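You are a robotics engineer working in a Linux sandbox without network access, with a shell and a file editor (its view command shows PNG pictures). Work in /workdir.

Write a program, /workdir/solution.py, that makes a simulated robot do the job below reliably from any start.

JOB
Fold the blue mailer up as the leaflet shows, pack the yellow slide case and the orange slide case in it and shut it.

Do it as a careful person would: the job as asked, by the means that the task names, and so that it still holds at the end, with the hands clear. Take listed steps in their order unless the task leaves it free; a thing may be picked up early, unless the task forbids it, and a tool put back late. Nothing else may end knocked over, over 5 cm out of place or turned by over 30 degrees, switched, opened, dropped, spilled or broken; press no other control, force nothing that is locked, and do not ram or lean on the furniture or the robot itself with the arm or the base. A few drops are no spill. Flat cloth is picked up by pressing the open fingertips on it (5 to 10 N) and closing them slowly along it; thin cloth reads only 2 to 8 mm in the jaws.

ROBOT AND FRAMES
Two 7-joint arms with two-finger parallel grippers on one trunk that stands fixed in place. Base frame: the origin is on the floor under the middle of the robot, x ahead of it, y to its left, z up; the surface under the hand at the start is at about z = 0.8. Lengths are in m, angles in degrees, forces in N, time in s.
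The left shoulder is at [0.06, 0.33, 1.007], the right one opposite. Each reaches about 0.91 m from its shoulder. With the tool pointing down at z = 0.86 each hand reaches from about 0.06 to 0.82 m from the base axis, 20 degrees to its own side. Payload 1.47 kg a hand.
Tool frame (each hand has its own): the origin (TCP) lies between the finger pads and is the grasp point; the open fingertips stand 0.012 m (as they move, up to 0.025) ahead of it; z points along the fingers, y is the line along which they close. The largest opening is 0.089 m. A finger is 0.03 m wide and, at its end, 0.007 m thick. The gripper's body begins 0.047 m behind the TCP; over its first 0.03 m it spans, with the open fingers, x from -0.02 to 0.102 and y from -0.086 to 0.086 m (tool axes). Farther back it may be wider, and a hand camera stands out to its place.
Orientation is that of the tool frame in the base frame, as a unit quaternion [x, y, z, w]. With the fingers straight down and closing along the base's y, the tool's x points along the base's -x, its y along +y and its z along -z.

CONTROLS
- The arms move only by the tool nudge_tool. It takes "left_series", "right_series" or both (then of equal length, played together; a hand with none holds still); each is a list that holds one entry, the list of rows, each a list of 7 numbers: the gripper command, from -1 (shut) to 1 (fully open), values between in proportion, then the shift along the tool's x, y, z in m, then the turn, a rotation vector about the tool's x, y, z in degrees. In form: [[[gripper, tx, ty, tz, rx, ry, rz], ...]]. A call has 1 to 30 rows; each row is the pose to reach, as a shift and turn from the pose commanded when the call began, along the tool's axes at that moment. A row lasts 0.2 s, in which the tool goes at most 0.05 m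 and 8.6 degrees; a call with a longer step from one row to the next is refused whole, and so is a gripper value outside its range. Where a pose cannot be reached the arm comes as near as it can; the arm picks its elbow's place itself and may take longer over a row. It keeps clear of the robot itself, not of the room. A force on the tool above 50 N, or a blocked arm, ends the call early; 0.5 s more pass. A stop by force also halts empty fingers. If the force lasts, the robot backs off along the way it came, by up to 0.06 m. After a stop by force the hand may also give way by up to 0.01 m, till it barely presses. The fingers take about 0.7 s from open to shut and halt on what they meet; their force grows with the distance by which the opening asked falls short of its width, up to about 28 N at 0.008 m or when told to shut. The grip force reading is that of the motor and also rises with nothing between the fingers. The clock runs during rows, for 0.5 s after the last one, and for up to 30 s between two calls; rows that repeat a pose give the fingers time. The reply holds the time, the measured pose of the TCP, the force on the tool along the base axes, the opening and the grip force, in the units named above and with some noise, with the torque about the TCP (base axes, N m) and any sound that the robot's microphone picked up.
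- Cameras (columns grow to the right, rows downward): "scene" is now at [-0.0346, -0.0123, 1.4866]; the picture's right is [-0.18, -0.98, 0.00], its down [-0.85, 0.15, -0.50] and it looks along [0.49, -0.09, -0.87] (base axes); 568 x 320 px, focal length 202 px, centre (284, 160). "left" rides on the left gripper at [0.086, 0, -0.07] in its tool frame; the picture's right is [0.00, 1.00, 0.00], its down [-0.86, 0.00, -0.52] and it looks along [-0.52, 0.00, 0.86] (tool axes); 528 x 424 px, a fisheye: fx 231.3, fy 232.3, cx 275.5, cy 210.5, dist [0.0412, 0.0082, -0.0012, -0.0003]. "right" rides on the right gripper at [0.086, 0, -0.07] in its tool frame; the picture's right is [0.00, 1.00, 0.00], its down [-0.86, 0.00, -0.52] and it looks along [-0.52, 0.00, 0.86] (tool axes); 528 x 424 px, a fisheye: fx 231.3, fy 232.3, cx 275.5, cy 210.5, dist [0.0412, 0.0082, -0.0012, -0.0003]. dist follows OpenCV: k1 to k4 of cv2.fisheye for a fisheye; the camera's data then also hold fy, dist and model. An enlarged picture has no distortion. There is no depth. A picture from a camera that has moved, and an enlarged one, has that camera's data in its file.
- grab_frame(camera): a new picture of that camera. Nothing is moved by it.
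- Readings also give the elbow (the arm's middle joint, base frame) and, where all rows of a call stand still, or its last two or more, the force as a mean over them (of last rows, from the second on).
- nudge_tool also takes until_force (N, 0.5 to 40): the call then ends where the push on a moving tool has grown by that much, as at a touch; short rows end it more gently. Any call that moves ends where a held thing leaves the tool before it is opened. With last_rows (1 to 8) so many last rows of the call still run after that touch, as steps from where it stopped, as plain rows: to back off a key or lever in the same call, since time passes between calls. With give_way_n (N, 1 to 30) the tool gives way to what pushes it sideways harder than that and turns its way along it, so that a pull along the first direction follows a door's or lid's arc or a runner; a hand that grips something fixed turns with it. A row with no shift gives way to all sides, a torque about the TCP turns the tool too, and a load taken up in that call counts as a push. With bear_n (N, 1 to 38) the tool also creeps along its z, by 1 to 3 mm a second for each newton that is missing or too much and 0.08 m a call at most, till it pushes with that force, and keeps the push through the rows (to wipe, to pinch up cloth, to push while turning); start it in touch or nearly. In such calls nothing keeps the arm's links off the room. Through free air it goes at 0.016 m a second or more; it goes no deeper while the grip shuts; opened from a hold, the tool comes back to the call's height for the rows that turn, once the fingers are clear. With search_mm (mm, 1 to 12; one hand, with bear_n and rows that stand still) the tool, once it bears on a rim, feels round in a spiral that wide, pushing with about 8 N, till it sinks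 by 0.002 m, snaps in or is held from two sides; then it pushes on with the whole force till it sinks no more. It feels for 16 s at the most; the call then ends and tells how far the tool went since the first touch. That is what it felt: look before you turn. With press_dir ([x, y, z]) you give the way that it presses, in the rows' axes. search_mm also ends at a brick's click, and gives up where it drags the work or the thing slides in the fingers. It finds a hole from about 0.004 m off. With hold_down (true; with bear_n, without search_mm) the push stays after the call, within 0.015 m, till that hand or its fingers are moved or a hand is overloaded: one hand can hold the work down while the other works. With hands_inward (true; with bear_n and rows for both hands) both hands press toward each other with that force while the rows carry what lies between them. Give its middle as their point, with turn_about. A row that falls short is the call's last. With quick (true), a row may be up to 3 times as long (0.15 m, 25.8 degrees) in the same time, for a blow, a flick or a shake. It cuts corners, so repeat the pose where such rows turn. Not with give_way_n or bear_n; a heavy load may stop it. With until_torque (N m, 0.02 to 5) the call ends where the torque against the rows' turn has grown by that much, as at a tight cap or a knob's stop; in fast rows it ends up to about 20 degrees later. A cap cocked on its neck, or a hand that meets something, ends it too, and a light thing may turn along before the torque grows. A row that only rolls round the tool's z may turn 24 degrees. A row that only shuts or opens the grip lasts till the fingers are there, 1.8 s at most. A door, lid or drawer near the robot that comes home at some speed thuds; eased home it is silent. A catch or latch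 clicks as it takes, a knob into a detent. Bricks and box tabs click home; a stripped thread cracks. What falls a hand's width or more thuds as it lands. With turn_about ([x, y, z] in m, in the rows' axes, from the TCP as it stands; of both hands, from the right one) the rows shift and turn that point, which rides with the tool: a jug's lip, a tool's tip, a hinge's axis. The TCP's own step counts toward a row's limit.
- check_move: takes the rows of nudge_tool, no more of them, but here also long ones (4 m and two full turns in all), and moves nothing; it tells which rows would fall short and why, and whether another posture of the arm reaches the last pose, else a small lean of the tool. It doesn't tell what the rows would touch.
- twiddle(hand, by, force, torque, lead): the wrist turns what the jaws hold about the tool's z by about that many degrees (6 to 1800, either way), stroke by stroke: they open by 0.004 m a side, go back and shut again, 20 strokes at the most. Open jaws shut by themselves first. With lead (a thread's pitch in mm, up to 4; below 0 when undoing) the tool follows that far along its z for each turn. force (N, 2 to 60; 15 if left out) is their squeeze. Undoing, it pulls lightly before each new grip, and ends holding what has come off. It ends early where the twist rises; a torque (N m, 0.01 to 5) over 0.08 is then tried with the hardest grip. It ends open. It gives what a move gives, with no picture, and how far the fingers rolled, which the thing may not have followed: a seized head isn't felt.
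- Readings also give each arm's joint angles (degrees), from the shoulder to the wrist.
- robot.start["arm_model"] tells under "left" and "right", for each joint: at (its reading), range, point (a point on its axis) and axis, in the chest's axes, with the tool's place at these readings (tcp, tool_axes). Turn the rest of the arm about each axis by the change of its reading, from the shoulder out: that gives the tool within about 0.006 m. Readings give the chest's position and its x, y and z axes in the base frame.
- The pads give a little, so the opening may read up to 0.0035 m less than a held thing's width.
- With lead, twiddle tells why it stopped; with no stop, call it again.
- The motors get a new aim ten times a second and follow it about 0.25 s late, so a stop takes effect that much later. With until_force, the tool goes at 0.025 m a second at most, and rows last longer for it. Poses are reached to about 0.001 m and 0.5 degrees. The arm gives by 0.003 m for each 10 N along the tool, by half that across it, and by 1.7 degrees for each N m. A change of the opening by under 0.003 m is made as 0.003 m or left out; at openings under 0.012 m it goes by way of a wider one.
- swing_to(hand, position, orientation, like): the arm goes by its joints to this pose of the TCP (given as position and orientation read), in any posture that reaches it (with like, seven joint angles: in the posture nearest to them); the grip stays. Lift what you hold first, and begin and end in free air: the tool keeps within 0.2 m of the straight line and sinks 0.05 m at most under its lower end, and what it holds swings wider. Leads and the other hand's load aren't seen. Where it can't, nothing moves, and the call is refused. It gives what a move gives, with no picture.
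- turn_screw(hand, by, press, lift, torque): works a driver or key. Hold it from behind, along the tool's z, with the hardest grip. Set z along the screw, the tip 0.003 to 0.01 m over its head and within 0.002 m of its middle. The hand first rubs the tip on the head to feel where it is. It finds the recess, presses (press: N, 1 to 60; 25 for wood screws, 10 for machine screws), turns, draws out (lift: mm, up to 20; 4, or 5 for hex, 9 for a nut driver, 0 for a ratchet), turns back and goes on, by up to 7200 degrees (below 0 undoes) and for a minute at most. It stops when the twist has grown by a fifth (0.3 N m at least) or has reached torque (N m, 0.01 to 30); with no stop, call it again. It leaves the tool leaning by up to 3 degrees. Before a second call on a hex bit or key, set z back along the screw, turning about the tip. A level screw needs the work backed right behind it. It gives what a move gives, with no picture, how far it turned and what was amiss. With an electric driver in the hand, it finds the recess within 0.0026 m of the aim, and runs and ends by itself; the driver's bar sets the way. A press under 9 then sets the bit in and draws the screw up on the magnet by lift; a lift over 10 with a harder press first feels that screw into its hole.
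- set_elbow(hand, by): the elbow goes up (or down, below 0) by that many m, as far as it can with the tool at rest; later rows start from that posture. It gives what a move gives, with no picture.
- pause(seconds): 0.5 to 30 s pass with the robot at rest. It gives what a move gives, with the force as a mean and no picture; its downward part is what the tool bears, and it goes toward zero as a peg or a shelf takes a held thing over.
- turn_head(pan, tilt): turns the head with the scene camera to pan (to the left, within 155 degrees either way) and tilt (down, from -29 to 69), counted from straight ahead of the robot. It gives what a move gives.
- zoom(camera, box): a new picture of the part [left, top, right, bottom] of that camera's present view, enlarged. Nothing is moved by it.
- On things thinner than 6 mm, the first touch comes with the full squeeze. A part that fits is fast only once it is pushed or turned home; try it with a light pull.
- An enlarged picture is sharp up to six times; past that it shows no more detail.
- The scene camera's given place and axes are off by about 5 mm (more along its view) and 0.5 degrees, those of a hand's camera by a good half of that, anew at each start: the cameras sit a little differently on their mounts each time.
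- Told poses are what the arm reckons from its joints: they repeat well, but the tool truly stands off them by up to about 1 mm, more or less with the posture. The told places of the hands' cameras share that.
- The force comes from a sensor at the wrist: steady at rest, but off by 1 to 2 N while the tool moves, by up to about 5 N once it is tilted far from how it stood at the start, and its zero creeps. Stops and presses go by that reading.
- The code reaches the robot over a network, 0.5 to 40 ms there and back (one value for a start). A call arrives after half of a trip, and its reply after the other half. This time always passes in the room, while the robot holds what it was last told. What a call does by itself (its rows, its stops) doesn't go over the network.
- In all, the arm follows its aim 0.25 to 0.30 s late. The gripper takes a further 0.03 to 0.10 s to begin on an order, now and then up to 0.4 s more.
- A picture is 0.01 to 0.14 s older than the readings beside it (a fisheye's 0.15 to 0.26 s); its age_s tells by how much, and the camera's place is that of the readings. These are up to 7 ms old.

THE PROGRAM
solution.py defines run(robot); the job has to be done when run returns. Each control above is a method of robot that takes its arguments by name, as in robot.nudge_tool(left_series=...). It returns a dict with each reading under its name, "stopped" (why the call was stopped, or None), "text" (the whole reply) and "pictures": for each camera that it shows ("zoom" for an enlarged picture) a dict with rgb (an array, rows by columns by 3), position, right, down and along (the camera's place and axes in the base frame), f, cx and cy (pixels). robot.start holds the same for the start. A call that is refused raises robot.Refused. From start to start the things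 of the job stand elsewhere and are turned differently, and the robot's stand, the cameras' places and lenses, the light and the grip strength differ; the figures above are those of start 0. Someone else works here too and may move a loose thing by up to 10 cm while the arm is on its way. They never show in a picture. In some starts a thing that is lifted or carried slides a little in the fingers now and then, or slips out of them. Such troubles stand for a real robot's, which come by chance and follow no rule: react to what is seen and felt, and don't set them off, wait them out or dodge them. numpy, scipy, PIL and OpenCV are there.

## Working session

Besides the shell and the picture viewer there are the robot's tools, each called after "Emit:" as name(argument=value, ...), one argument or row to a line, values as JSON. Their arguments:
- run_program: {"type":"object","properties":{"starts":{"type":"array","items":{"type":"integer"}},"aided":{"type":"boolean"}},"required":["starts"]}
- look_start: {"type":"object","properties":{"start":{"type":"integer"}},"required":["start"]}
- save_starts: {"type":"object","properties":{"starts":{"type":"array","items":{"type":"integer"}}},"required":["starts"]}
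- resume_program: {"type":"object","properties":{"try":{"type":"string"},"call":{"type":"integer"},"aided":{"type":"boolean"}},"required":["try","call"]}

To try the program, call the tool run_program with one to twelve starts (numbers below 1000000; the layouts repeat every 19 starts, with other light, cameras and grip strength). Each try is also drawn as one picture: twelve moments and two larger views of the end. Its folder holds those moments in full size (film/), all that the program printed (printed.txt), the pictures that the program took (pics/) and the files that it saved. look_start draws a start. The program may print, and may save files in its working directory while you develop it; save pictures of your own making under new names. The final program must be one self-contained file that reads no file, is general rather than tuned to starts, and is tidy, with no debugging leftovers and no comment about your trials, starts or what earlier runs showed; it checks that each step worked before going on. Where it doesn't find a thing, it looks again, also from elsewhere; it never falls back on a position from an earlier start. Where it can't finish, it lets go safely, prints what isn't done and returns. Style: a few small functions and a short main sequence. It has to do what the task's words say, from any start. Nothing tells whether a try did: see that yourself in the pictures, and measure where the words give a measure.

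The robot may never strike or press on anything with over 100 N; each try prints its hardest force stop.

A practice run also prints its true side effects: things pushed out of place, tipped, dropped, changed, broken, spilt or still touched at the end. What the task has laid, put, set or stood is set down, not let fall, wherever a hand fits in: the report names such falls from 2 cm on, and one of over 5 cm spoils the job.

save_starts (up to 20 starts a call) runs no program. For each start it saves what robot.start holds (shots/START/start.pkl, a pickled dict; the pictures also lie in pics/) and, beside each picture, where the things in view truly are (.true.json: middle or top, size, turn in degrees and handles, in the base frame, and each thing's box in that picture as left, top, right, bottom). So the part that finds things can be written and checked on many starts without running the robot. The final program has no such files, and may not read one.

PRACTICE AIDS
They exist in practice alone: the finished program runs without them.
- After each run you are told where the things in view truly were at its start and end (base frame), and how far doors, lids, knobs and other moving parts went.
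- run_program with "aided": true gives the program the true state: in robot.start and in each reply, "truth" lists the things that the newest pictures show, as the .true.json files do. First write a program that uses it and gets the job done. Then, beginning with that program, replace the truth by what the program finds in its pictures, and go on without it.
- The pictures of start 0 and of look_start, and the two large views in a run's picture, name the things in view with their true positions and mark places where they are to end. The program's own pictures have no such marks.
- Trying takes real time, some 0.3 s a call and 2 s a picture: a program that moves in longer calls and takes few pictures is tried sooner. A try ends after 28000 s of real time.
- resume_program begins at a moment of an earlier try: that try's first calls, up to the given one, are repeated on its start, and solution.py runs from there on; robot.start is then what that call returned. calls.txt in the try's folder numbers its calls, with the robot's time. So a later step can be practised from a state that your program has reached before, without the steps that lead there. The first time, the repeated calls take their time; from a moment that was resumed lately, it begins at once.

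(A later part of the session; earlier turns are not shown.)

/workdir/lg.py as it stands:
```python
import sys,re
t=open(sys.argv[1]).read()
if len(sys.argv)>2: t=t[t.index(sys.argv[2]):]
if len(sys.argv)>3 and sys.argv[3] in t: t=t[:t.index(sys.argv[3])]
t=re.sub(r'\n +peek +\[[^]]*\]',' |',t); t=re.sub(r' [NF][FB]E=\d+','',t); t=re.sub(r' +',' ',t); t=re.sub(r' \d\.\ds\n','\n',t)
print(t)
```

Emit:
run_program(
  starts=[3,5,7,10,11,12,14,16],
  aided=true,
)

```text
start 3: the program ran to its end; ended at 644 s after 399 calls; force stops 0; side effects: none; picture: runs/038_start3/film.png
truly, at the start (base frame, m): blue mailer middle [0.369, 0.098, 0.816], turned 0.0 degrees; yellow slide case middle [0.303, -0.161, 0.824], turned 0.0 degrees; blue mailer inside top [0.369, 0.1, 0.818], turned 0.0 degrees; orange slide case middle [0.433, -0.189, 0.824], turned 145.0 degrees; packing board middle [0.369, 0.125, 0.807], turned -90.0 degrees; blue mailer back wall middle [0.368, 0.197, 0.816], turned to -0.0 degrees (shut 90.0, open 0.0); blue mailer right side middle [0.468, 0.099, 0.816], turned to 0.0 degrees (shut 90.0, open 0.0); blue mailer left side middle [0.27, 0.097, 0.816], turned to 0.0 degrees (shut 90.0, open 0.0); blue mailer right back ear middle [0.467, 0.197, 0.816], turned to 0.0 degrees (shut 90.0, open 0.0); blue mailer front wall middle [0.37, -0.001, 0.816], turned to -0.0 degrees (shut 90.0, open 0.0); blue mailer left back ear middle [0.269, 0.196, 0.816], turned to 0.0 degrees (shut 90.0, open 0.0); blue mailer wall top middle [0.37, -0.027, 0.816], turned to 0.0 degrees (shut 90.0, open 0.0); blue mailer right front ear middle [0.469, -0.003, 0.816], turned to -0.0 degrees (shut 90.0, open 0.0); blue mailer left front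 ear middle [0.271, -0.004, 0.816], turned to -0.0 degrees (shut 90.0, open 0.0); blue mailer inner wall middle [0.37, -0.053, 0.816], turned to 0.0 degrees (shut 90.0, open 0.0); blue mailer lid middle [0.367, 0.291, 0.816], turned to 0.0 degrees (shut 90.0, open 0.0)
truly, at the end (base frame, m): blue mailer middle [0.368, 0.174, 0.816], turned 4.0 degrees; blue mailer inside top [0.368, 0.176, 0.818], turned 4.0 degrees; orange slide case middle [0.367, 0.068, 0.824], turned -176.0 degrees; blue mailer wall top middle [0.373, 0.1, 0.862], turned to 80.2 degrees (shut 90.0, open 0.0); blue mailer lid middle [0.367, 0.181, 0.86], turned to 93.6 degrees (shut 90.0, open 0.0); blue mailer lid flap middle [0.372, 0.109, 0.841], turned to 86.0 degrees (shut 90.0, open 0.0); blue mailer inner wall middle [0.373, 0.104, 0.84], turned to 98.8 degrees (shut 90.0, open 0.0); blue mailer front wall middle [0.373, 0.097, 0.839], turned to 89.4 degrees (shut 90.0, open 0.0); blue mailer left lid wing middle [0.299, 0.174, 0.844], turned to 101.4 degrees (shut 90.0, open 0.0); blue mailer right lid wing middle [0.437, 0.183, 0.843], turned to 99.7 degrees (shut 90.0, open 0.0); blue mailer left side middle [0.291, 0.169, 0.839], turned to 89.3 degrees (shut 90.0, open 0.0); blue mailer right side middle [0.444, 0.179, 0.839], turned to 89.3 degrees (shut 90.0, open 0.0); blue mailer back wall middle [0.363, 0.251, 0.839], turned to 87.3 degrees (shut 90.0, open 0.0); packing board middle [0.369, 0.125, 0.807], turned -90.0 degrees; blue mailer right back ear middle [0.414, 0.251, 0.839], turned to 89.3 degrees (shut 90.0, open 0.0); blue mailer left back ear middle [0.312, 0.244, 0.839], turned to 89.3 degrees (shut 90.0, open 0.0)
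truly, parts that move: blue mailer back wall turns from 90 (shut) to 0 (open) degrees: -0 at the start, -0.1 to 90.6 on the way, 87.3 at the end; blue mailer right side turns from 90 (shut) to 0 (open) degrees: 0 at the start, 0 to 142.3 on the way, 89.3 at the end; blue mailer left side turns from 90 (shut) to 0 (open) degrees: 0 at the start, 0 to 141.9 on the way, 89.3 at the end; blue mailer right back ear turns from 90 (shut) to 0 (open) degrees: 0 at the start, -17.6 to 145.9 on the way, 89.3 at the end; blue mailer front wall turns from 90 (shut) to 0 (open) degrees: -0 at the start, -0 to 90.7 on the way, 89.4 at the end; blue mailer left back ear turns from 90 (shut) to 0 (open) degrees: 0 at the start, -16.3 to 146.6 on the way, 89.3 at the end; blue mailer wall top turns from 90 (shut) to 0 (open) degrees: 0 at the start, 0 to 97.9 on the way, 80.2 at the end; blue mailer right front ear turns from 90 (shut) to 0 (open) degrees: -0 at the start, -17.7 to 146.8 on the way, 89.6 at the end
all done 640.5

start 5: the program ran to its end; ended at 659 s after 454 calls; force stops 0; side effects: none; picture: runs/038_start5/film.png
truly, at the start (base frame, m): blue mailer middle [0.32, 0.051, 0.816], turned 0.0 degrees; yellow slide case middle [0.25, -0.207, 0.824], turned 0.0 degrees; blue mailer inside top [0.32, 0.053, 0.818], turned 0.0 degrees; orange slide case middle [0.377, -0.211, 0.824], turned -22.0 degrees; mailer leaflet middle [0.58, 0.095, 0.933], turned -90.0 degrees; blue mailer right side middle [0.419, 0.051, 0.816], turned to 0.0 degrees (shut 90.0, open 0.0); blue mailer right back ear middle [0.419, 0.149, 0.816], turned to 0.0 degrees (shut 90.0, open 0.0); blue mailer back wall middle [0.32, 0.15, 0.816], turned to -0.0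 degrees (shut 90.0, open 0.0); packing board middle [0.32, 0.078, 0.807], turned -90.0 degrees; blue mailer inner wall middle [0.319, -0.1, 0.816], turned to 0.0 degrees (shut 90.0, open 0.0); blue mailer right front ear middle [0.418, -0.051, 0.816], turned to -0.0 degrees (shut 90.0, open 0.0); blue mailer front wall middle [0.319, -0.048, 0.816], turned to -0.0 degrees (shut 90.0, open 0.0); blue mailer wall top middle [0.319, -0.074, 0.816], turned to 0.0 degrees (shut 90.0, open 0.0); blue mailer left side middle [0.22, 0.052, 0.816], turned to 0.0 degrees (shut 90.0, open 0.0); blue mailer right lid wing middle [0.41, 0.247, 0.816], turned to 0.0 degrees (shut 90.0, open 0.0); booklet middle [0.55, -0.36, 0.803], turned -97.0 degrees
truly, at the end (base frame, m): blue mailer middle [0.394, -0.103, 0.816], turned 5.0 degrees; yellow slide case middle [0.395, -0.066, 0.827], turned 9.0 degrees; blue mailer inside top [0.394, -0.101, 0.818], turned 5.0 degrees; orange slide case middle [0.371, -0.058, 0.845], turned 8.0 degrees; blue mailer left lid wing middle [0.309, 0.052, 0.902], turned to 93.2 degrees (shut 90.0, open 0.0); blue mailer wall top middle [0.401, -0.176, 0.862], turned to 88.5 degrees (shut 90.0, open 0.0); blue mailer lid flap middle [0.374, 0.124, 0.949], turned to 45.4 degrees (shut 90.0, open 0.0); blue mailer left side middle [0.318, -0.109, 0.839], turned to 91.1 degrees (shut 90.0, open 0.0); blue mailer left back ear middle [0.337, -0.033, 0.838], turned to 87.1 degrees (shut 90.0, open 0.0); blue mailer lid middle [0.379, 0.066, 0.887], turned to 1.8 degrees (shut 90.0, open 0.0); blue mailer right lid wing middle [0.448, 0.064, 0.902], turned to 101.6 degrees (shut 90.0, open 0.0); blue mailer inner wall middle [0.401, -0.172, 0.839],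 turned to 90.6 degrees (shut 90.0, open 0.0); blue mailer right back ear middle [0.439, -0.022, 0.839], turned to 84.1 degrees (shut 90.0, open 0.0); blue mailer front wall middle [0.401, -0.179, 0.839], turned to 89.4 degrees (shut 90.0, open 0.0); blue mailer back wall middle [0.386, -0.008, 0.83], turned to 36.2 degrees (shut 90.0, open 0.0); blue mailer right side middle [0.471, -0.096, 0.839], turned to 89.0 degrees (shut 90.0, open 0.0)
truly, parts that move: blue mailer right side turns from 90 (shut) to 0 (open) degrees: 0 at the start, 0 to 146.3 on the way, 89 at the end; blue mailer right back ear turns from 90 (shut) to 0 (open) degrees: 0 at the start, -27.9 to 146.1 on the way, 84.1 at the end; blue mailer back wall turns from 90 (shut) to 0 (open) degrees: -0 at the start, -0.1 to 88.6 on the way, 36.2 at the end; blue mailer inner wall turns from 90 (shut) to 0 (open) degrees: 0 at the start, 0 to 110.9 on the way, 90.6 at the end; blue mailer right front ear turns from 90 (shut) to 0 (open) degrees: -0 at the start, -27.9 to 147.4 on the way, 89.6 at the end; blue mailer front wall turns from 90 (shut) to 0 (open) degrees: -0 at the start, -0 to 90.7 on the way, 89.4 at the end; blue mailer wall top turns from 90 (shut) to 0 (open) degrees: 0 at the start, 0 to 98.2 on the way, 88.5 at the end; blue mailer left side turns from 90 (shut) to 0 (open) degrees: 0 at the start, 0 to 143.4 on the way, 91.1 at the end
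FAILED pack the orange slide case 655.6 the orange slide case does not lie flat in the mailer

start 7: the program ran to its end; ended at 546 s after 351 calls; force stops 0; side effects: orange slide case was dropped, not set down; orange slide case was let fall 5 cm into its place; picture: runs/038_start7/film.png
truly, at the start (base frame, m): blue mailer middle [0.33, 0.068, 0.816], turned 0.0 degrees; yellow slide case middle [0.25, -0.197, 0.824], turned -95.0 degrees; blue mailer inside top [0.33, 0.07, 0.818], turned 0.0 degrees; orange slide case middle [0.366, -0.238, 0.824], turned -99.0 degrees; mailer leaflet middle [0.58, 0.095, 0.933], turned -90.0 degrees; blue mailer right side middle [0.429, 0.068, 0.816], turned to 0.0 degrees (shut 90.0, open 0.0); packing board middle [0.33, 0.095, 0.807], turned -90.0 degrees; blue mailer right back ear middle [0.429, 0.167, 0.816], turned to 0.0 degrees (shut 90.0, open 0.0); blue mailer back wall middle [0.33, 0.168, 0.816], turned to -0.0 degrees (shut 90.0, open 0.0); blue mailer front wall middle [0.33, -0.031, 0.816], turned to -0.0 degrees (shut 90.0, open 0.0); blue mailer right front ear middle [0.429, -0.033, 0.816], turned to -0.0 degrees (shut 90.0, open 0.0); blue mailer wall top middle [0.33, -0.057, 0.816], turned to 0.0 degrees (shut 90.0, open 0.0); blue mailer left side middle [0.231, 0.068, 0.816], turned to 0.0 degrees (shut 90.0, open 0.0); blue mailer inner wall middle [0.33, -0.082, 0.816], turned to 0.0 degrees (shut 90.0, open 0.0); blue mailer left back ear middle [0.231, 0.167, 0.816], turned to 0.0 degrees (shut 90.0, open 0.0); blue mailer right lid wing middle [0.419, 0.265, 0.816], turned to 0.0 degrees (shut 90.0, open 0.0)
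truly, at the end (base frame, m): blue mailer middle [0.328, 0.143, 0.816], turned 1.0 degrees; blue mailer inside top [0.328, 0.145, 0.818], turned 1.0 degrees; orange slide case middle [0.326, 0.035, 0.824], turned -179.0 degrees; blue mailer wall top middle [0.329, 0.07, 0.862], turned to 80.9 degrees (shut 90.0, open 0.0); blue mailer lid middle [0.328, 0.15, 0.861], turned to 92.7 degrees (shut 90.0, open 0.0); blue mailer lid flap middle [0.329, 0.078, 0.843], turned to 86.9 degrees (shut 90.0, open 0.0); blue mailer inner wall middle [0.329, 0.074, 0.84], turned to 98.1 degrees (shut 90.0, open 0.0); blue mailer front wall middle [0.329, 0.066, 0.839], turned to 89.4 degrees (shut 90.0, open 0.0); blue mailer right lid wing middle [0.397, 0.148, 0.844], turned to 101.6 degrees (shut 90.0, open 0.0); blue mailer left lid wing middle [0.257, 0.147, 0.844], turned to 93.7 degrees (shut 90.0, open 0.0); blue mailer left side middle [0.251, 0.142, 0.839], turned to 89.2 degrees (shut 90.0, open 0.0); blue mailer right side middle [0.405, 0.144, 0.839], turned to 89.2 degrees (shut 90.0, open 0.0); blue mailer back wall middle [0.327, 0.221, 0.839], turned to 87.5 degrees (shut 90.0, open 0.0); packing board middle [0.33, 0.095, 0.807], turned -90.0 degrees; blue mailer left back ear middle [0.276, 0.216, 0.839], turned to 89.4 degrees (shut 90.0, open 0.0); blue mailer right back ear middle [0.379, 0.217, 0.839], turned to 89.4 degrees (shut 90.0, open 0.0)
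truly, parts that move: blue mailer right side turns from 90 (shut) to 0 (open) degrees: 0 at the start, 0 to 143.9 on the way, 89.2 at the end; blue mailer right back ear turns from 90 (shut) to 0 (open) degrees: 0 at the start, -22 to 147.4 on the way, 89.4 at the end; blue mailer back wall turns from 90 (shut) to 0 (open) degrees: -0 at the start, -0.1 to 90.6 on the way, 87.5 at the end; blue mailer front wall turns from 90 (shut) to 0 (open) degrees: -0 at the start, -0 to 90.7 on the way, 89.4 at the end; blue mailer right front ear turns from 90 (shut) to 0 (open) degrees: -0 at the start, -22 to 146.2 on the way, 89.6 at the end; blue mailer wall top turns from 90 (shut) to 0 (open) degrees: 0 at the start, 0 to 98.4 on the way, 80.9 at the end; blue mailer left side turns from 90 (shut) to 0 (open) degrees: 0 at the start, 0 to 144.4 on the way, 89.2 at the end; blue mailer inner wall turns from 90 (shut) to 0 (open) degrees: 0 at the start, 0 to 111.1 on the way, 98.1 at the end
all done 542.9

start 10: the program ran to its end; ended at 560 s after 366 calls; force stops 0; side effects: slide mailer lid is still touched; orange slide case was let fall 3 cm into its place; picture: runs/038_start10/film.png
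truly, at the start (base frame, m): blue mailer middle [0.372, 0.156, 0.816], turned 1.0 degrees; yellow slide case middle [0.327, -0.12, 0.824], turned 78.0 degrees; blue mailer inside top [0.372, 0.158, 0.818], turned 1.0 degrees; orange slide case middle [0.444, -0.101, 0.824], turned 1.0 degrees; blue mailer inner wall middle [0.375, 0.006, 0.816], turned to 0.0 degrees (shut 90.0, open 0.0); blue mailer wall top middle [0.374, 0.031, 0.816], turned to 0.0 degrees (shut 90.0, open 0.0); blue mailer front wall middle [0.374, 0.057, 0.816], turned to -0.0 degrees (shut 90.0, open 0.0); packing board middle [0.372, 0.183, 0.807], turned -89.0 degrees; blue mailer left side middle [0.273, 0.155, 0.816], turned to 0.0 degrees (shut 90.0, open 0.0); blue mailer back wall middle [0.37, 0.256, 0.816], turned to -0.0 degrees (shut 90.0, open 0.0); blue mailer left back ear middle [0.272, 0.253, 0.816], turned to 0.0 degrees (shut 90.0, open 0.0); blue mailer right front ear middle [0.473, 0.056, 0.816], turned to -0.0 degrees (shut 90.0, open 0.0); blue mailer right side middle [0.471, 0.158, 0.816], turned to 0.0 degrees (shut 90.0, open 0.0); blue mailer left front ear middle [0.275, 0.053, 0.816], turned to -0.0 degrees (shut 90.0, open 0.0); blue mailer right back ear middle [0.469, 0.257, 0.816], turned to 0.0 degrees (shut 90.0, open 0.0); blue mailer lid middle [0.369, 0.35, 0.816], turned to 0.0 degrees (shut 90.0, open 0.0)
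truly, at the end (base frame, m): blue mailer middle [0.369, 0.227, 0.816], turned 6.0 degrees; yellow slide case middle [0.368, 0.266, 0.827], turned 5.0 degrees; blue mailer inside top [0.369, 0.229, 0.818], turned 6.0 degrees; orange slide case middle [0.37, 0.115, 0.842], turned 7.0 degrees; blue mailer lid flap middle [0.351, 0.391, 0.997], turned to 47.7 degrees (shut 90.0, open 0.0); blue mailer lid middle [0.354, 0.362, 0.917], turned to 3.1 degrees (shut 90.0, open 0.0); blue mailer right lid wing middle [0.424, 0.356, 0.928], turned to 99.4 degrees (shut 90.0, open 0.0); blue mailer left lid wing middle [0.287, 0.341, 0.928], turned to 101.9 degrees (shut 90.0, open 0.0); blue mailer wall top middle [0.377, 0.154, 0.862], turned to 85.1 degrees (shut 90.0, open 0.0); blue mailer back wall middle [0.359, 0.315, 0.836], turned to 57.7 degrees (shut 90.0, open 0.0); blue mailer front wall middle [0.377, 0.151, 0.839], turned to 89.4 degrees (shut 90.0, open 0.0); blue mailer inner wall middle [0.376, 0.158, 0.84], turned to 93.9 degrees (shut 90.0, open 0.0); blue mailer right back ear middle [0.412, 0.307, 0.839], turned to 86.7 degrees (shut 90.0, open 0.0); blue mailer left back ear middle [0.309, 0.295, 0.839], turned to 86.7 degrees (shut 90.0, open 0.0); packing board middle [0.372, 0.183, 0.807], turned -89.0 degrees; blue mailer left side middle [0.292, 0.218, 0.839], turned to 88.9 degrees (shut 90.0, open 0.0)
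truly, parts that move: blue mailer inner wall turns from 90 (shut) to 0 (open) degrees: 0 at the start, 0 to 112.4 on the way, 93.9 at the end; blue mailer wall top turns from 90 (shut) to 0 (open) degrees: 0 at the start, 0 to 98.2 on the way, 85.1 at the end; blue mailer front wall turns from 90 (shut) to 0 (open) degrees: -0 at the start, -0 to 90.6 on the way, 89.4 at the end; blue mailer left side turns from 90 (shut) to 0 (open) degrees: 0 at the start, 0 to 146.5 on the way, 88.9 at the end; blue mailer back wall turns from 90 (shut) to 0 (open) degrees: -0 at the start, -0.1 to 90.1 on the way, 57.7 at the end; blue mailer left back ear turns from 90 (shut) to 0 (open) degrees: 0 at the start, -27.9 to 149.7 on the way, 86.7 at the end; blue mailer right front ear turns from 90 (shut) to 0 (open) degrees: -0 at the start, -19 to 148.3 on the way, 89.6 at the end; blue mailer right side turns from 90 (shut) to 0 (open) degrees: 0 at the start, 0 to 142.8 on the way, 88.9 at the end
FAILED pack the orange slide case 555.8 the orange slide case is not to be found

start 11: the program ran to its end; ended at 673 s after 400 calls; force stops 0; side effects: none; picture: runs/038_start11/film.png
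truly, at the start (base frame, m): blue mailer middle [0.326, 0.126, 0.816], turned 0.0 degrees; yellow slide case middle [0.258, -0.133, 0.824], turned 0.0 degrees; blue mailer inside top [0.326, 0.127, 0.818], turned 0.0 degrees; orange slide case middle [0.387, -0.173, 0.824], turned -47.0 degrees; blue mailer inner wall middle [0.326, -0.025, 0.816], turned to 0.0 degrees (shut 90.0, open 0.0); blue mailer wall top middle [0.326, 0.001, 0.816], turned to 0.0 degrees (shut 90.0, open 0.0); blue mailer right front ear middle [0.425, 0.024, 0.816], turned to -0.0 degrees (shut 90.0, open 0.0); blue mailer front wall middle [0.326, 0.026, 0.816], turned to -0.0 degrees (shut 90.0, open 0.0); blue mailer back wall middle [0.326, 0.225, 0.816], turned to -0.0 degrees (shut 90.0, open 0.0); packing board middle [0.326, 0.152, 0.807], turned -90.0 degrees; blue mailer right back ear middle [0.425, 0.224, 0.816], turned to 0.0 degrees (shut 90.0, open 0.0); blue mailer right side middle [0.425, 0.126, 0.816], turned to 0.0 degrees (shut 90.0, open 0.0); blue mailer left back ear middle [0.227, 0.224, 0.816], turned to 0.0 degrees (shut 90.0, open 0.0); blue mailer left front ear middle [0.227, 0.024, 0.816], turned to -0.0 degrees (shut 90.0, open 0.0); blue mailer lid middle [0.326, 0.319, 0.816], turned to 0.0 degrees (shut 90.0, open 0.0); blue mailer left side middle [0.227, 0.126, 0.816], turned to 0.0 degrees (shut 90.0, open 0.0)
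truly, at the end (base frame, m): blue mailer middle [0.324, 0.12, 0.816], turned 0.0 degrees; blue mailer inside top [0.324, 0.122, 0.818], turned 0.0 degrees; blue mailer wall top middle [0.325, 0.047, 0.862], turned to 81.0 degrees (shut 90.0, open 0.0); blue mailer lid middle [0.324, 0.127, 0.861], turned to 93.4 degrees (shut 90.0, open 0.0); blue mailer lid flap middle [0.325, 0.055, 0.842], turned to 86.2 degrees (shut 90.0, open 0.0); blue mailer inner wall middle [0.325, 0.051, 0.84], turned to 98.0 degrees (shut 90.0, open 0.0); blue mailer front wall middle [0.325, 0.043, 0.839], turned to 89.4 degrees (shut 90.0, open 0.0); blue mailer right lid wing middle [0.393, 0.125, 0.844], turned to 100.0 degrees (shut 90.0, open 0.0); blue mailer left lid wing middle [0.254, 0.124, 0.844], turned to 94.1 degrees (shut 90.0, open 0.0); blue mailer right side middle [0.401, 0.121, 0.839], turned to 89.3 degrees (shut 90.0, open 0.0); blue mailer left side middle [0.248, 0.12, 0.839], turned to 89.3 degrees (shut 90.0, open 0.0); blue mailer back wall middle [0.324, 0.198, 0.839], turned to 87.3 degrees (shut 90.0, open 0.0); blue mailer right back ear middle [0.375, 0.194, 0.839], turned to 89.3 degrees (shut 90.0, open 0.0); blue mailer left back ear middle [0.273, 0.193, 0.839], turned to 89.3 degrees (shut 90.0, open 0.0); packing board middle [0.326, 0.153, 0.807], turned -90.0 degrees; mailer leaflet middle [0.58, 0.145, 0.933], turned -90.0 degrees
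truly, parts that move: blue mailer inner wall turns from 90 (shut) to 0 (open) degrees: 0 at the start, 0 to 104.2 on the way, 98 at the end; blue mailer wall top turns from 90 (shut) to 0 (open) degrees: 0 at the start, 0 to 98 on the way, 81 at the end; blue mailer right front ear turns from 90 (shut) to 0 (open) degrees: -0 at the start, -17.5 to 147.5 on the way, 89.6 at the end; blue mailer front wall turns from 90 (shut) to 0 (open) degrees: -0 at the start, -0 to 90.6 on the way, 89.4 at the end; blue mailer back wall turns from 90 (shut) to 0 (open) degrees: -0 at the start, -0.1 to 90.6 on the way, 87.3 at the end; blue mailer right back ear turns from 90 (shut) to 0 (open) degrees: 0 at the start, -17.5 to 148.2 on the way, 89.3 at the end; blue mailer right side turns from 90 (shut) to 0 (open) degrees: 0 at the start, 0 to 142.2 on the way, 89.3 at the end; blue mailer left back ear turns from 90 (shut) to 0 (open) degrees: 0 at the start, -27.9 to 150.1 on the way, 89.3 at the end
FAILED shut the lid 670.0 the lid does not stay shut

start 12: the program ran to its end; ended at 514 s after 331 calls; force stops 0; side effects: slide mailer lid is still touched; yellow slide case was let fall 2 cm into its place; picture: runs/038_start12/film.png
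truly, at the start (base frame, m): blue mailer middle [0.38, 0.168, 0.816], turned 0.0 degrees; yellow slide case middle [0.312, -0.09, 0.824], turned 0.0 degrees; blue mailer inside top [0.38, 0.17, 0.818], turned 0.0 degrees; orange slide case middle [0.442, -0.124, 0.824], turned -166.0 degrees; blue mailer left side middle [0.281, 0.168, 0.816], turned to 0.0 degrees (shut 90.0, open 0.0); blue mailer left back ear middle [0.281, 0.267, 0.816], turned to 0.0 degrees (shut 90.0, open 0.0); blue mailer back wall middle [0.38, 0.268, 0.816], turned to -0.0 degrees (shut 90.0, open 0.0); packing board middle [0.38, 0.195, 0.807], turned -90.0 degrees; blue mailer inner wall middle [0.38, 0.018, 0.816], turned to 0.0 degrees (shut 90.0, open 0.0); blue mailer left lid wing middle [0.291, 0.364, 0.816], turned to 0.0 degrees (shut 90.0, open 0.0); blue mailer lid middle [0.38, 0.362, 0.816], turned to 0.0 degrees (shut 90.0, open 0.0); blue mailer left front ear middle [0.281, 0.067, 0.816], turned to -0.0 degrees (shut 90.0, open 0.0); blue mailer front wall middle [0.38, 0.069, 0.816], turned to -0.0 degrees (shut 90.0, open 0.0); blue mailer wall top middle [0.38, 0.043, 0.816], turned to 0.0 degrees (shut 90.0, open 0.0); blue mailer right side middle [0.479, 0.168, 0.816], turned to 0.0 degrees (shut 90.0, open 0.0); blue mailer right back ear middle [0.479, 0.267, 0.816], turned to 0.0 degrees (shut 90.0, open 0.0)
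truly, at the end (base frame, m): blue mailer middle [0.383, 0.249, 0.816], turned 4.0 degrees; yellow slide case middle [0.385, 0.205, 0.845], turned 2.0 degrees; blue mailer inside top [0.383, 0.251, 0.818], turned 4.0 degrees; orange slide case middle [0.442, -0.124, 0.824], turned -166.0 degrees; blue mailer lid flap middle [0.372, 0.41, 0.998], turned to 43.9 degrees (shut 90.0, open 0.0); blue mailer lid middle [0.374, 0.383, 0.917], turned to 8.0 degrees (shut 90.0, open 0.0); blue mailer right lid wing middle [0.443, 0.374, 0.928], turned to 101.7 degrees (shut 90.0, open 0.0); blue mailer left lid wing middle [0.306, 0.365, 0.928], turned to 101.4 degrees (shut 90.0, open 0.0); blue mailer back wall middle [0.377, 0.338, 0.835], turned to 55.2 degrees (shut 90.0, open 0.0); blue mailer right back ear middle [0.429, 0.327, 0.839], turned to 86.7 degrees (shut 90.0, open 0.0); blue mailer left back ear middle [0.327, 0.32, 0.839], turned to 86.7 degrees (shut 90.0, open 0.0); blue mailer right side middle [0.459, 0.254, 0.839], turned to 89.2 degrees (shut 90.0, open 0.0); blue mailer left side middle [0.306, 0.244, 0.839], turned to 89.2 degrees (shut 90.0, open 0.0); blue mailer wall top middle [0.388, 0.175, 0.862], turned to 90.3 degrees (shut 90.0, open 0.0); blue mailer inner wall middle [0.387, 0.179, 0.839], turned to 88.8 degrees (shut 90.0, open 0.0); packing board middle [0.38, 0.195, 0.807], turned -90.0 degrees
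truly, parts that move: blue mailer left side turns from 90 (shut) to 0 (open) degrees: 0 at the start, 0 to 146.4 on the way, 89.2 at the end; blue mailer left back ear turns from 90 (shut) to 0 (open) degrees: 0 at the start, -27.9 to 146.9 on the way, 86.7 at the end; blue mailer back wall turns from 90 (shut) to 0 (open) degrees: -0 at the start, -0 to 86.6 on the way, 55.2 at the end; blue mailer inner wall turns from 90 (shut) to 0 (open) degrees: 0 at the start, 0 to 110.6 on the way, 88.8 at the end; blue mailer left lid wing turns from 90 (shut) to 0 (open) degrees: 0 at the start, 0 to 172 on the way, 101.4 at the end; blue mailer lid turns from 90 (shut) to 0 (open) degrees: 0 at the start, -0.5 to 14.1 on the way, 8 at the end; blue mailer left front ear turns from 90 (shut) to 0 (open) degrees: -0 at the start, -27.9 to 149.6 on the way, 89.6 at the end; blue mailer front wall turns from 90 (shut) to 0 (open) degrees: -0 at the start, -0 to 90.6 on the way, 89.3 at the end
FAILED pack the yellow slide case 510.5 the yellow slide case is not to be found

start 14: the program ran to its end; ended at 567 s after 365 calls; force stops 0; side effects: orange slide case was dropped, not set down; orange slide case was let fall 5 cm into its place; picture: runs/038_start14/film.png
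truly, at the start (base frame, m): blue mailer middle [0.32, 0.041, 0.816], turned 1.0 degrees; yellow slide case middle [0.251, -0.237, 0.824], turned 68.0 degrees; blue mailer inside top [0.32, 0.043, 0.818], turned 1.0 degrees; orange slide case middle [0.391, -0.217, 0.824], turned 1.0 degrees; mailer leaflet middle [0.58, 0.095, 0.933], turned -90.0 degrees; blue mailer right back ear middle [0.418, 0.141, 0.816], turned to 0.0 degrees (shut 90.0, open 0.0); blue mailer right side middle [0.419, 0.042, 0.816], turned to 0.0 degrees (shut 90.0, open 0.0); blue mailer right lid wing middle [0.407, 0.238, 0.816], turned to 0.0 degrees (shut 90.0, open 0.0); blue mailer back wall middle [0.319, 0.14, 0.816], turned to -0.0 degrees (shut 90.0, open 0.0); packing board middle [0.32, 0.068, 0.807], turned -89.0 degrees; blue mailer lid middle [0.318, 0.234, 0.816], turned to 0.0 degrees (shut 90.0, open 0.0); blue mailer right front ear middle [0.42, -0.06, 0.816], turned to -0.0 degrees (shut 90.0, open 0.0); blue mailer front wall middle [0.321, -0.058, 0.816], turned to -0.0 degrees (shut 90.0, open 0.0); blue mailer left back ear middle [0.22, 0.139, 0.816], turned to 0.0 degrees (shut 90.0, open 0.0); blue mailer wall top middle [0.322, -0.084, 0.816], turned to 0.0 degrees (shut 90.0, open 0.0); blue mailer left side middle [0.221, 0.04, 0.816], turned to 0.0 degrees (shut 90.0, open 0.0)
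truly, at the end (base frame, m): blue mailer middle [0.315, 0.122, 0.816], turned 4.0 degrees; blue mailer inside top [0.315, 0.124, 0.818], turned 4.0 degrees; orange slide case middle [0.317, 0.014, 0.824], turned 2.0 degrees; blue mailer wall top middle [0.32, 0.049, 0.862], turned to 81.3 degrees (shut 90.0, open 0.0); blue mailer lid middle [0.314, 0.129, 0.861], turned to 93.0 degrees (shut 90.0, open 0.0); blue mailer lid flap middle [0.319, 0.057, 0.843], turned to 86.5 degrees (shut 90.0, open 0.0); blue mailer inner wall middle [0.32, 0.052, 0.84], turned to 97.7 degrees (shut 90.0, open 0.0); blue mailer front wall middle [0.32, 0.045, 0.839], turned to 89.4 degrees (shut 90.0, open 0.0); blue mailer left lid wing middle [0.244, 0.121, 0.844], turned to 94.6 degrees (shut 90.0, open 0.0); blue mailer right lid wing middle [0.383, 0.131, 0.844], turned to 101.0 degrees (shut 90.0, open 0.0); blue mailer left side middle [0.238, 0.116, 0.839], turned to 89.2 degrees (shut 90.0, open 0.0); blue mailer right side middle [0.391, 0.127, 0.839], turned to 89.2 degrees (shut 90.0, open 0.0); blue mailer back wall middle [0.309, 0.199, 0.839], turned to 87.2 degrees (shut 90.0, open 0.0); packing board middle [0.32, 0.068, 0.807], turned -89.0 degrees; blue mailer right back ear middle [0.361, 0.199, 0.839], turned to 89.4 degrees (shut 90.0, open 0.0); mailer leaflet middle [0.58, 0.095, 0.933], turned -90.0 degrees
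truly, parts that move: blue mailer right back ear turns from 90 (shut) to 0 (open) degrees: 0 at the start, -21.4 to 148.8 on the way, 89.4 at the end; blue mailer right side turns from 90 (shut) to 0 (open) degrees: 0 at the start, 0 to 143.7 on the way, 89.2 at the end; blue mailer right lid wing turns from 90 (shut) to 0 (open) degrees: 0 at the start, 0 to 172 on the way, 101 at the end; blue mailer back wall turns from 90 (shut) to 0 (open) degrees: -0 at the start, -0.1 to 90.6 on the way, 87.2 at the end; blue mailer lid turns from 90 (shut) to 0 (open) degrees: 0 at the start, -0.3 to 93 on the way, 93 at the end; blue mailer right front ear turns from 90 (shut) to 0 (open) degrees: -0 at the start, -21.5 to 147.4 on the way, 89.6 at the end; blue mailer front wall turns from 90 (shut) to 0 (open) degrees: -0 at the start, -0 to 90.6 on the way, 89.4 at the end; blue mailer left back ear turns from 90 (shut) to 0 (open) degrees: 0 at the start, -27.9 to 151.5 on the way, 89.5 at the end
all done 563.8

start 16: the program ran to its end; ended at 583 s after 363 calls; force stops 0; side effects: none; picture: runs/038_start16/film.png
truly, at the start (base frame, m): blue mailer middle [0.372, 0.158, 0.816], turned -1.0 degrees; yellow slide case middle [0.3, -0.1, 0.824], turned -1.0 degrees; blue mailer inside top [0.372, 0.16, 0.818], turned -1.0 degrees; orange slide case middle [0.436, -0.101, 0.824], turned -1.0 degrees; blue mailer back wall middle [0.373, 0.257, 0.816], turned to -0.0 degrees (shut 90.0, open 0.0); blue mailer right back ear middle [0.472, 0.255, 0.816], turned to 0.0 degrees (shut 90.0, open 0.0); blue mailer right side middle [0.471, 0.157, 0.816], turned to 0.0 degrees (shut 90.0, open 0.0); packing board middle [0.372, 0.185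, 0.807], turned -91.0 degrees; mailer leaflet middle [0.63, 0.195, 0.933], turned -90.0 degrees; blue mailer lid middle [0.374, 0.351, 0.816], turned to 0.0 degrees (shut 90.0, open 0.0); blue mailer left back ear middle [0.274, 0.258, 0.816], turned to 0.0 degrees (shut 90.0, open 0.0); blue mailer left side middle [0.272, 0.159, 0.816], turned to 0.0 degrees (shut 90.0, open 0.0); blue mailer right lid wing middle [0.463, 0.353, 0.816], turned to 0.0 degrees (shut 90.0, open 0.0); blue mailer front wall middle [0.37, 0.059, 0.816], turned to -0.0 degrees (shut 90.0, open 0.0); blue mailer right front ear middle [0.469, 0.055, 0.816], turned to -0.0 degrees (shut 90.0, open 0.0); blue mailer wall top middle [0.37, 0.033, 0.816], turned to 0.0 degrees (shut 90.0, open 0.0)
truly, at the end (base frame, m): blue mailer middle [0.371, 0.152, 0.816], turned -2.0 degrees; blue mailer inside top [0.371, 0.154, 0.818], turned -2.0 degrees; blue mailer wall top middle [0.369, 0.079, 0.862], turned to 81.2 degrees (shut 90.0, open 0.0); blue mailer lid middle [0.371, 0.159, 0.86], turned to 93.5 degrees (shut 90.0, open 0.0); blue mailer lid flap middle [0.369, 0.087, 0.841], turned to 86.1 degrees (shut 90.0, open 0.0); blue mailer inner wall middle [0.369, 0.083, 0.84], turned to 97.8 degrees (shut 90.0, open 0.0); blue mailer front wall middle [0.369, 0.075, 0.839], turned to 89.4 degrees (shut 90.0, open 0.0); blue mailer left lid wing middle [0.303, 0.159, 0.844], turned to 101.1 degrees (shut 90.0, open 0.0); blue mailer right lid wing middle [0.44, 0.155, 0.844], turned to 101.5 degrees (shut 90.0, open 0.0); blue mailer left side middle [0.294, 0.154, 0.839], turned to 89.3 degrees (shut 90.0, open 0.0); blue mailer right side middle [0.448, 0.15, 0.839], turned to 89.3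 degrees (shut 90.0, open 0.0); blue mailer back wall middle [0.373, 0.23, 0.839], turned to 87.3 degrees (shut 90.0, open 0.0); blue mailer right back ear middle [0.424, 0.224, 0.839], turned to 89.4 degrees (shut 90.0, open 0.0); packing board middle [0.372, 0.185, 0.807], turned -91.0 degrees; mailer leaflet middle [0.63, 0.195, 0.933], turned -90.0 degrees; loan card middle [0.58, 0.6, 0.801], turned -180.0 degrees
truly, parts that move: blue mailer back wall turns from 90 (shut) to 0 (open) degrees: -0 at the start, -0.1 to 90.5 on the way, 87.3 at the end; blue mailer right back ear turns from 90 (shut) to 0 (open) degrees: 0 at the start, -21.2 to 147.3 on the way, 89.4 at the end; blue mailer right side turns from 90 (shut) to 0 (open) degrees: 0 at the start, 0 to 143.6 on the way, 89.3 at the end; blue mailer lid turns from 90 (shut) to 0 (open) degrees: 0 at the start, -0.3 to 93.5 on the way, 93.5 at the end; blue mailer left back ear turns from 90 (shut) to 0 (open) degrees: 0 at the start, -24.7 to 150.7 on the way, 89.5 at the end; blue mailer left side turns from 90 (shut) to 0 (open) degrees: 0 at the start, 0 to 144.9 on the way, 89.3 at the end; blue mailer right lid wing turns from 90 (shut) to 0 (open) degrees: 0 at the start, 0 to 172 on the way, 101.5 at the end; blue mailer front wall turns from 90 (shut) to 0 (open) degrees: -0 at the start, -0 to 90.7 on the way, 89.4 at the end
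all done 579.7
```

```bash
cd /workdir
for r in 038_start3 038_start12; do echo "#### $r"; python lg.py runs/$r/log.txt "== raise the back" | cut -c1-170 | head -n 60; done
```

```text
#### 038_start3
== raise the back wall 405.2 [ 64 -33 -61 134 -31 67 110] [ 44 34 19 106 23 15 37]
 408.4 ease_off r e=-0.3,-0.3,-0.9 F=0.1,0.1,-0.1 g=0.0/22 
 SWING left [ -1. 0. 0. 144. 0. 74. 110.] [1.3, -28.7, -11.3, 146.3, -6.0, 62.0, 83.2] 412.4
 sv17 t=414 [45] [0.4 0.4 0. ]
 417.9 press r e=-0.3,0.4,0.5 F=0.1,-0.1,0.5 g=0.0/22 
 419.1 press r e=-0.5,0.4,6.3 F=-4.0,-5.1,12.8 g=0.0/22 
 420.1 press r e=1.0,1.9,9.2 F=-2.7,-3.2,14.6 g=0.0/22 
 420.9 press r e=2.2,2.7,11.4 F=-2.6,-3.3,18.9 g=0.0/22 
 421.6 press r e=3.1,3.6,11.9 F=0.2,0.8,16.7 g=0.0/22 
 sv18 t=422 [46] [ 0.4 0.5 -0. ]
 431.4 raise_back l e=-0.4,0.8,0.5 F=0.3,2.7,0.1 g=0.0/23 
 436.6 raise_back l e=-0.5,0.2,-0.3 F=-0.1,1.2,0.7 g=0.0/23 
 443.7 raise_back l e=0.1,-0.1,0.1 F=0.1,-0.1,-0.1 g=0.0/23 
 445.3 ease_off r e=0.2,-0.1,0.0 F=-0.2,-0.1,-0.5 g=0.0/22 
 sv19 t=451 [167, 129] [-0.4 -0.1 -0.1] BW=45/43
== pack the yellow slide case 450.8 [ 36 -18 -59 148 30 63 -40] [ 39 4 11 116 -1 61 52]
 sv20 t=457 [160, 121] [-0.5 -0. 0.1]
 cs21 None
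 cs22 [ 3.053e+02 -1.598e+02 8.258e+02 3.000e-01 -1.200e+00 0.000e+00] [31, 50] err [2.3 0.2 1.8] 0.3 tilt 0
 472.0 pick r e=0.2,-0.6,-0.5 F=-0.3,0.3,0.1 g=72.4/0 
 473.3 pick r e=0.1,0.0,0.0 F=-0.4,0.1,0.1 g=72.4/0 
 474.9 pick r e=-0.2,-0.2,-0.2 F=-1.1,-0.3,2.4 g=54.7/27 
 476.5 pick r e=-0.0,-0.8,0.4 F=-0.3,0.3,-0.6 g=54.7/27 
 479.3 place r e=-0.6,0.6,-0.1 F=-0.4,-0.1,-0.6 g=54.7/27 
 481.6 place r e=-0.8,-0.5,-0.8 F=-0.2,0.3,-0.5 g=54.7/28 
 483.0 place r e=-0.1,0.3,3.9 F=-1.3,-1.5,6.3 g=54.7/28 
 485.0 place r e=-0.4,0.3,3.8 F=0.0,0.0,0.2 g=60.1/0 
 486.2 place r e=-1.2,-0.2,-0.1 F=-0.4,0.3,-0.1 g=60.1/0 
 cs23 [367.6 139.8 827. -1.4 -1.5 -2.5] [38] err [-0.4 0.8 0. ] -0.4 tilt 0
== pack the orange slide case 488.9 [ 36 -18 -59 148 30 63 -40] [ 42 12 14 105 -3 63 57]
 sv24 t=494 [168, 119] [-0.5 0.8 -0.3]
 cs25 [ 433.4 -188.3 826.5 144.9 -1.5 1.9] [41, 48] err [ 0.4 -0.3 2.5] -0.1 tilt 0
 502.7 pick r e=-0.1,-0.6,-0.5 F=0.2,0.0,-0.2 g=72.4/0 
 504.1 pick r e=1.2,1.1,2.8 F=-0.2,1.2,5.6 g=73.1/2 
 505.9 pick r e=1.9,0.5,3.1 F=1.0,1.2,5.3 g=49.0/1 
 508.4 pick r e=1.6,0.1,3.5 F=-0.3,-0.3,0.6 g=72.0/0 
 sv26 t=516 [166, 121] [-0.6 0.6 -0.3]
 cs27 [ 402.5 -123.7 827.7 149.1 -2.2 2. ] [37, 47] err [0.5 0.3 3.7] 0.1 tilt 0
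 524.6 pick r e=0.3,-0.6,-0.1 F=0.0,0.2,-0.1 g=72.0/0 
 526.0 pick r e=0.3,-0.5,-0.3 F=-0.3,0.2,0.0 g=72.0/0 
 527.8 pick r e=0.2,-0.5,-0.2 F=-0.3,0.4,-0.2 g=54.7/27 
 530.2 pick r e=0.4,-0.7,-0.3 F=-0.3,0.0,-1.0 g=54.7/27 
 532.5 place r e=0.5,0.1,-0.5 F=0.0,0.2,-0.8 g=54.7/27 
 533.8 place r e=0.0,0.0,0.0 F=-0.2,0.1,0.1 g=54.7/28 STOP
 535.4 place r e=-0.9,-1.0,0.0 F=-0.1,0.2,-0.1 g=60.1/0 
 536.6 place r e=-1.3,0.0,-0.1 F=-0.4,0.2,-0.2 g=60.1/0 
 cs28 [3.673e+02 7.170e+01 8.243e+02 3.000e-01 5.000e-01 1.700e+00] [40] err [1.3 0.7 0.3] 0.3 tilt 0
== shut the lid 538.9 [ 36 -18 -59 148 30 63 -40] [ 35 13 21 105 -6 64 59]
 sv29 t=544 [52, 50] [ 3.2 -63.2 -0.4] BW=43/66
 BAD PLACE
 552.6 shut r e=-1.2,-0.8,-0.0 F=0.1,0.2,0.0 g=40.0/0 l e=-0.3,-0.3,-0.2 F=0.2,0.0,0.0 g=55.1/0 
 558.7 shut l e=-0.0,0.1,0.4 F=-0.1,0.6,1.5 g=60.1/0 
 560.9 shut r e=-0.2,-0.8,-0.1 F=-0.5,0.9,-0.2 g=40.0/0 
 565.3 shut r e=-0.7,-2.2,-0.7 F=-0.2,-2.4,-0.4 g=40.0/0 
 567.2 shut r e=-0.9,-1.6,-1.3 F=-0.4,-2.0,-1.5 g=40.0/0 l e=0.7,0.6,3.5 F=-2.3,2.3,7.1 g=57.6/3 
 570.2 shut r e=0.5,0.0,-0.6 F=-0.4,0.5,0.3 g=40.0/0 
 571.5 shut l e=1.9,-0.9,8.1 F=-3.9,3.6,18.0 g=58.3/8 
 584.6 shut l e=-0.3,0.3,-0.2 F=0.2,-0.2,-0.1 g=54.4/0 
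 sv30 t=594 [96, 56] [-6.9 -7.4 0.1] BW=70/86 LID=6/80 TUC=45/88
 BAD PLACE
#### 038_start12
== raise the back wall 403.0 [-13 -10 -1 132 0 59 75] [55 44 9 87 22 22 42]
 406.4 ease_off r e=0.9,-0.2,-0.8 F=0.1,-0.4,0.2 g=0.0/15 
 sv17 t=410 [45] [-1.1 -0. -0. ]
 414.7 press r e=0.9,0.3,0.7 F=0.4,-0.1,0.5 g=0.0/15 
 415.8 press r e=1.2,0.6,6.4 F=-2.7,-2.9,9.3 g=0.0/16 
 416.8 press r e=2.2,1.3,10.7 F=-3.5,-5.5,16.3 g=0.0/16 
 417.6 press r e=3.6,2.9,12.3 F=-1.1,-3.1,16.6 g=0.0/16 
 418.3 press r e=3.9,3.7,13.6 F=0.3,-0.9,16.7 g=0.0/16 
 sv18 t=418 [45] [-0.5 -0.8 0.1]
 427.8 raise_back l e=0.5,2.1,-0.6 F=-1.0,5.4,0.9 g=0.0/16 
 433.0 raise_back l e=-0.5,0.3,-1.3 F=0.9,1.2,0.0 g=0.0/16 
 440.1 raise_back l e=0.0,-0.0,-1.3 F=-0.1,-0.1,0.2 g=0.0/16 
 442.5 ease_off r e=0.5,-0.2,0.3 F=0.4,-0.2,-0.2 g=0.0/16 
 sv19 t=448 [166, 126] [-0.5 0.7 0. ] BW=46/41
== pack the yellow slide case 448.0 [ -6 0 -28 137 37 76 -55] [ 56 15 -2 101 1 64 55]
 sv20 t=454 [151, 120] [-1. -0.4 0. ]
 cs21 [ 3.132e+02 -8.950e+01 8.271e+02 -2.000e-01 -2.900e+00 8.000e-01] [37, 49] err [1.2 0.5 3.1] -0.2 tilt 0
 463.0 pick r e=0.3,-0.1,0.2 F=0.1,0.0,0.0 g=72.4/0 
 464.4 pick r e=0.2,-0.5,-0.1 F=0.2,-0.1,0.0 g=72.4/0 
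 465.9 pick r e=0.3,-0.4,-0.1 F=0.2,0.0,0.7 g=54.7/20 
 467.5 pick r e=-0.1,-0.4,0.9 F=-0.1,0.0,-1.0 g=54.7/19 
 470.3 place r e=0.9,0.4,1.5 F=0.2,-0.9,1.9 g=54.7/20 
 472.6 place r e=5.6,-3.6,19.9 F=-0.5,-13.4,28.8 g=55.2/20 
 473.8 place r e=0.0,0.0,0.0 F=-0.8,-1.8,3.2 g=55.6/20 STOP
 476.2 place r e=-0.2,0.0,0.8 F=-0.6,0.1,1.5 g=59.6/0 
 477.4 place r e=1.4,-0.1,-1.5 F=0.1,0.1,-0.2 g=59.6/0 
 cs22 [3.792e+02 2.071e+02 8.223e+02 1.600e+00 8.000e-01 2.810e+01] [34] err [ -5.8 -0.9 -22.7] 0.6 tilt 53
 sv23 t=486 [58, 36] [ 3.1 -89.2 -1.6] WT=80/90 IW=99/89 BW=38/63
 BAD PLACE
 cs24 None
FAILED pack the yellow slide case 510.5 the yellow slide case is not to be found
 511.8 withdraw l e=0.0,0.1,-0.1 F=-0.1,0.3,-0.2 g=8.0/0 r e=0.0,0.0,0.0 F=0.1,0.0,0.0 g=79.9/0 
 513.7 withdraw l e=-0.3,0.8,-0.6 F=0.1,0.0,0.1 g=8.0/0 r e=0.7,-0.2,0.0 F=0.1,0.0,0.0 g=79.9/0 
```

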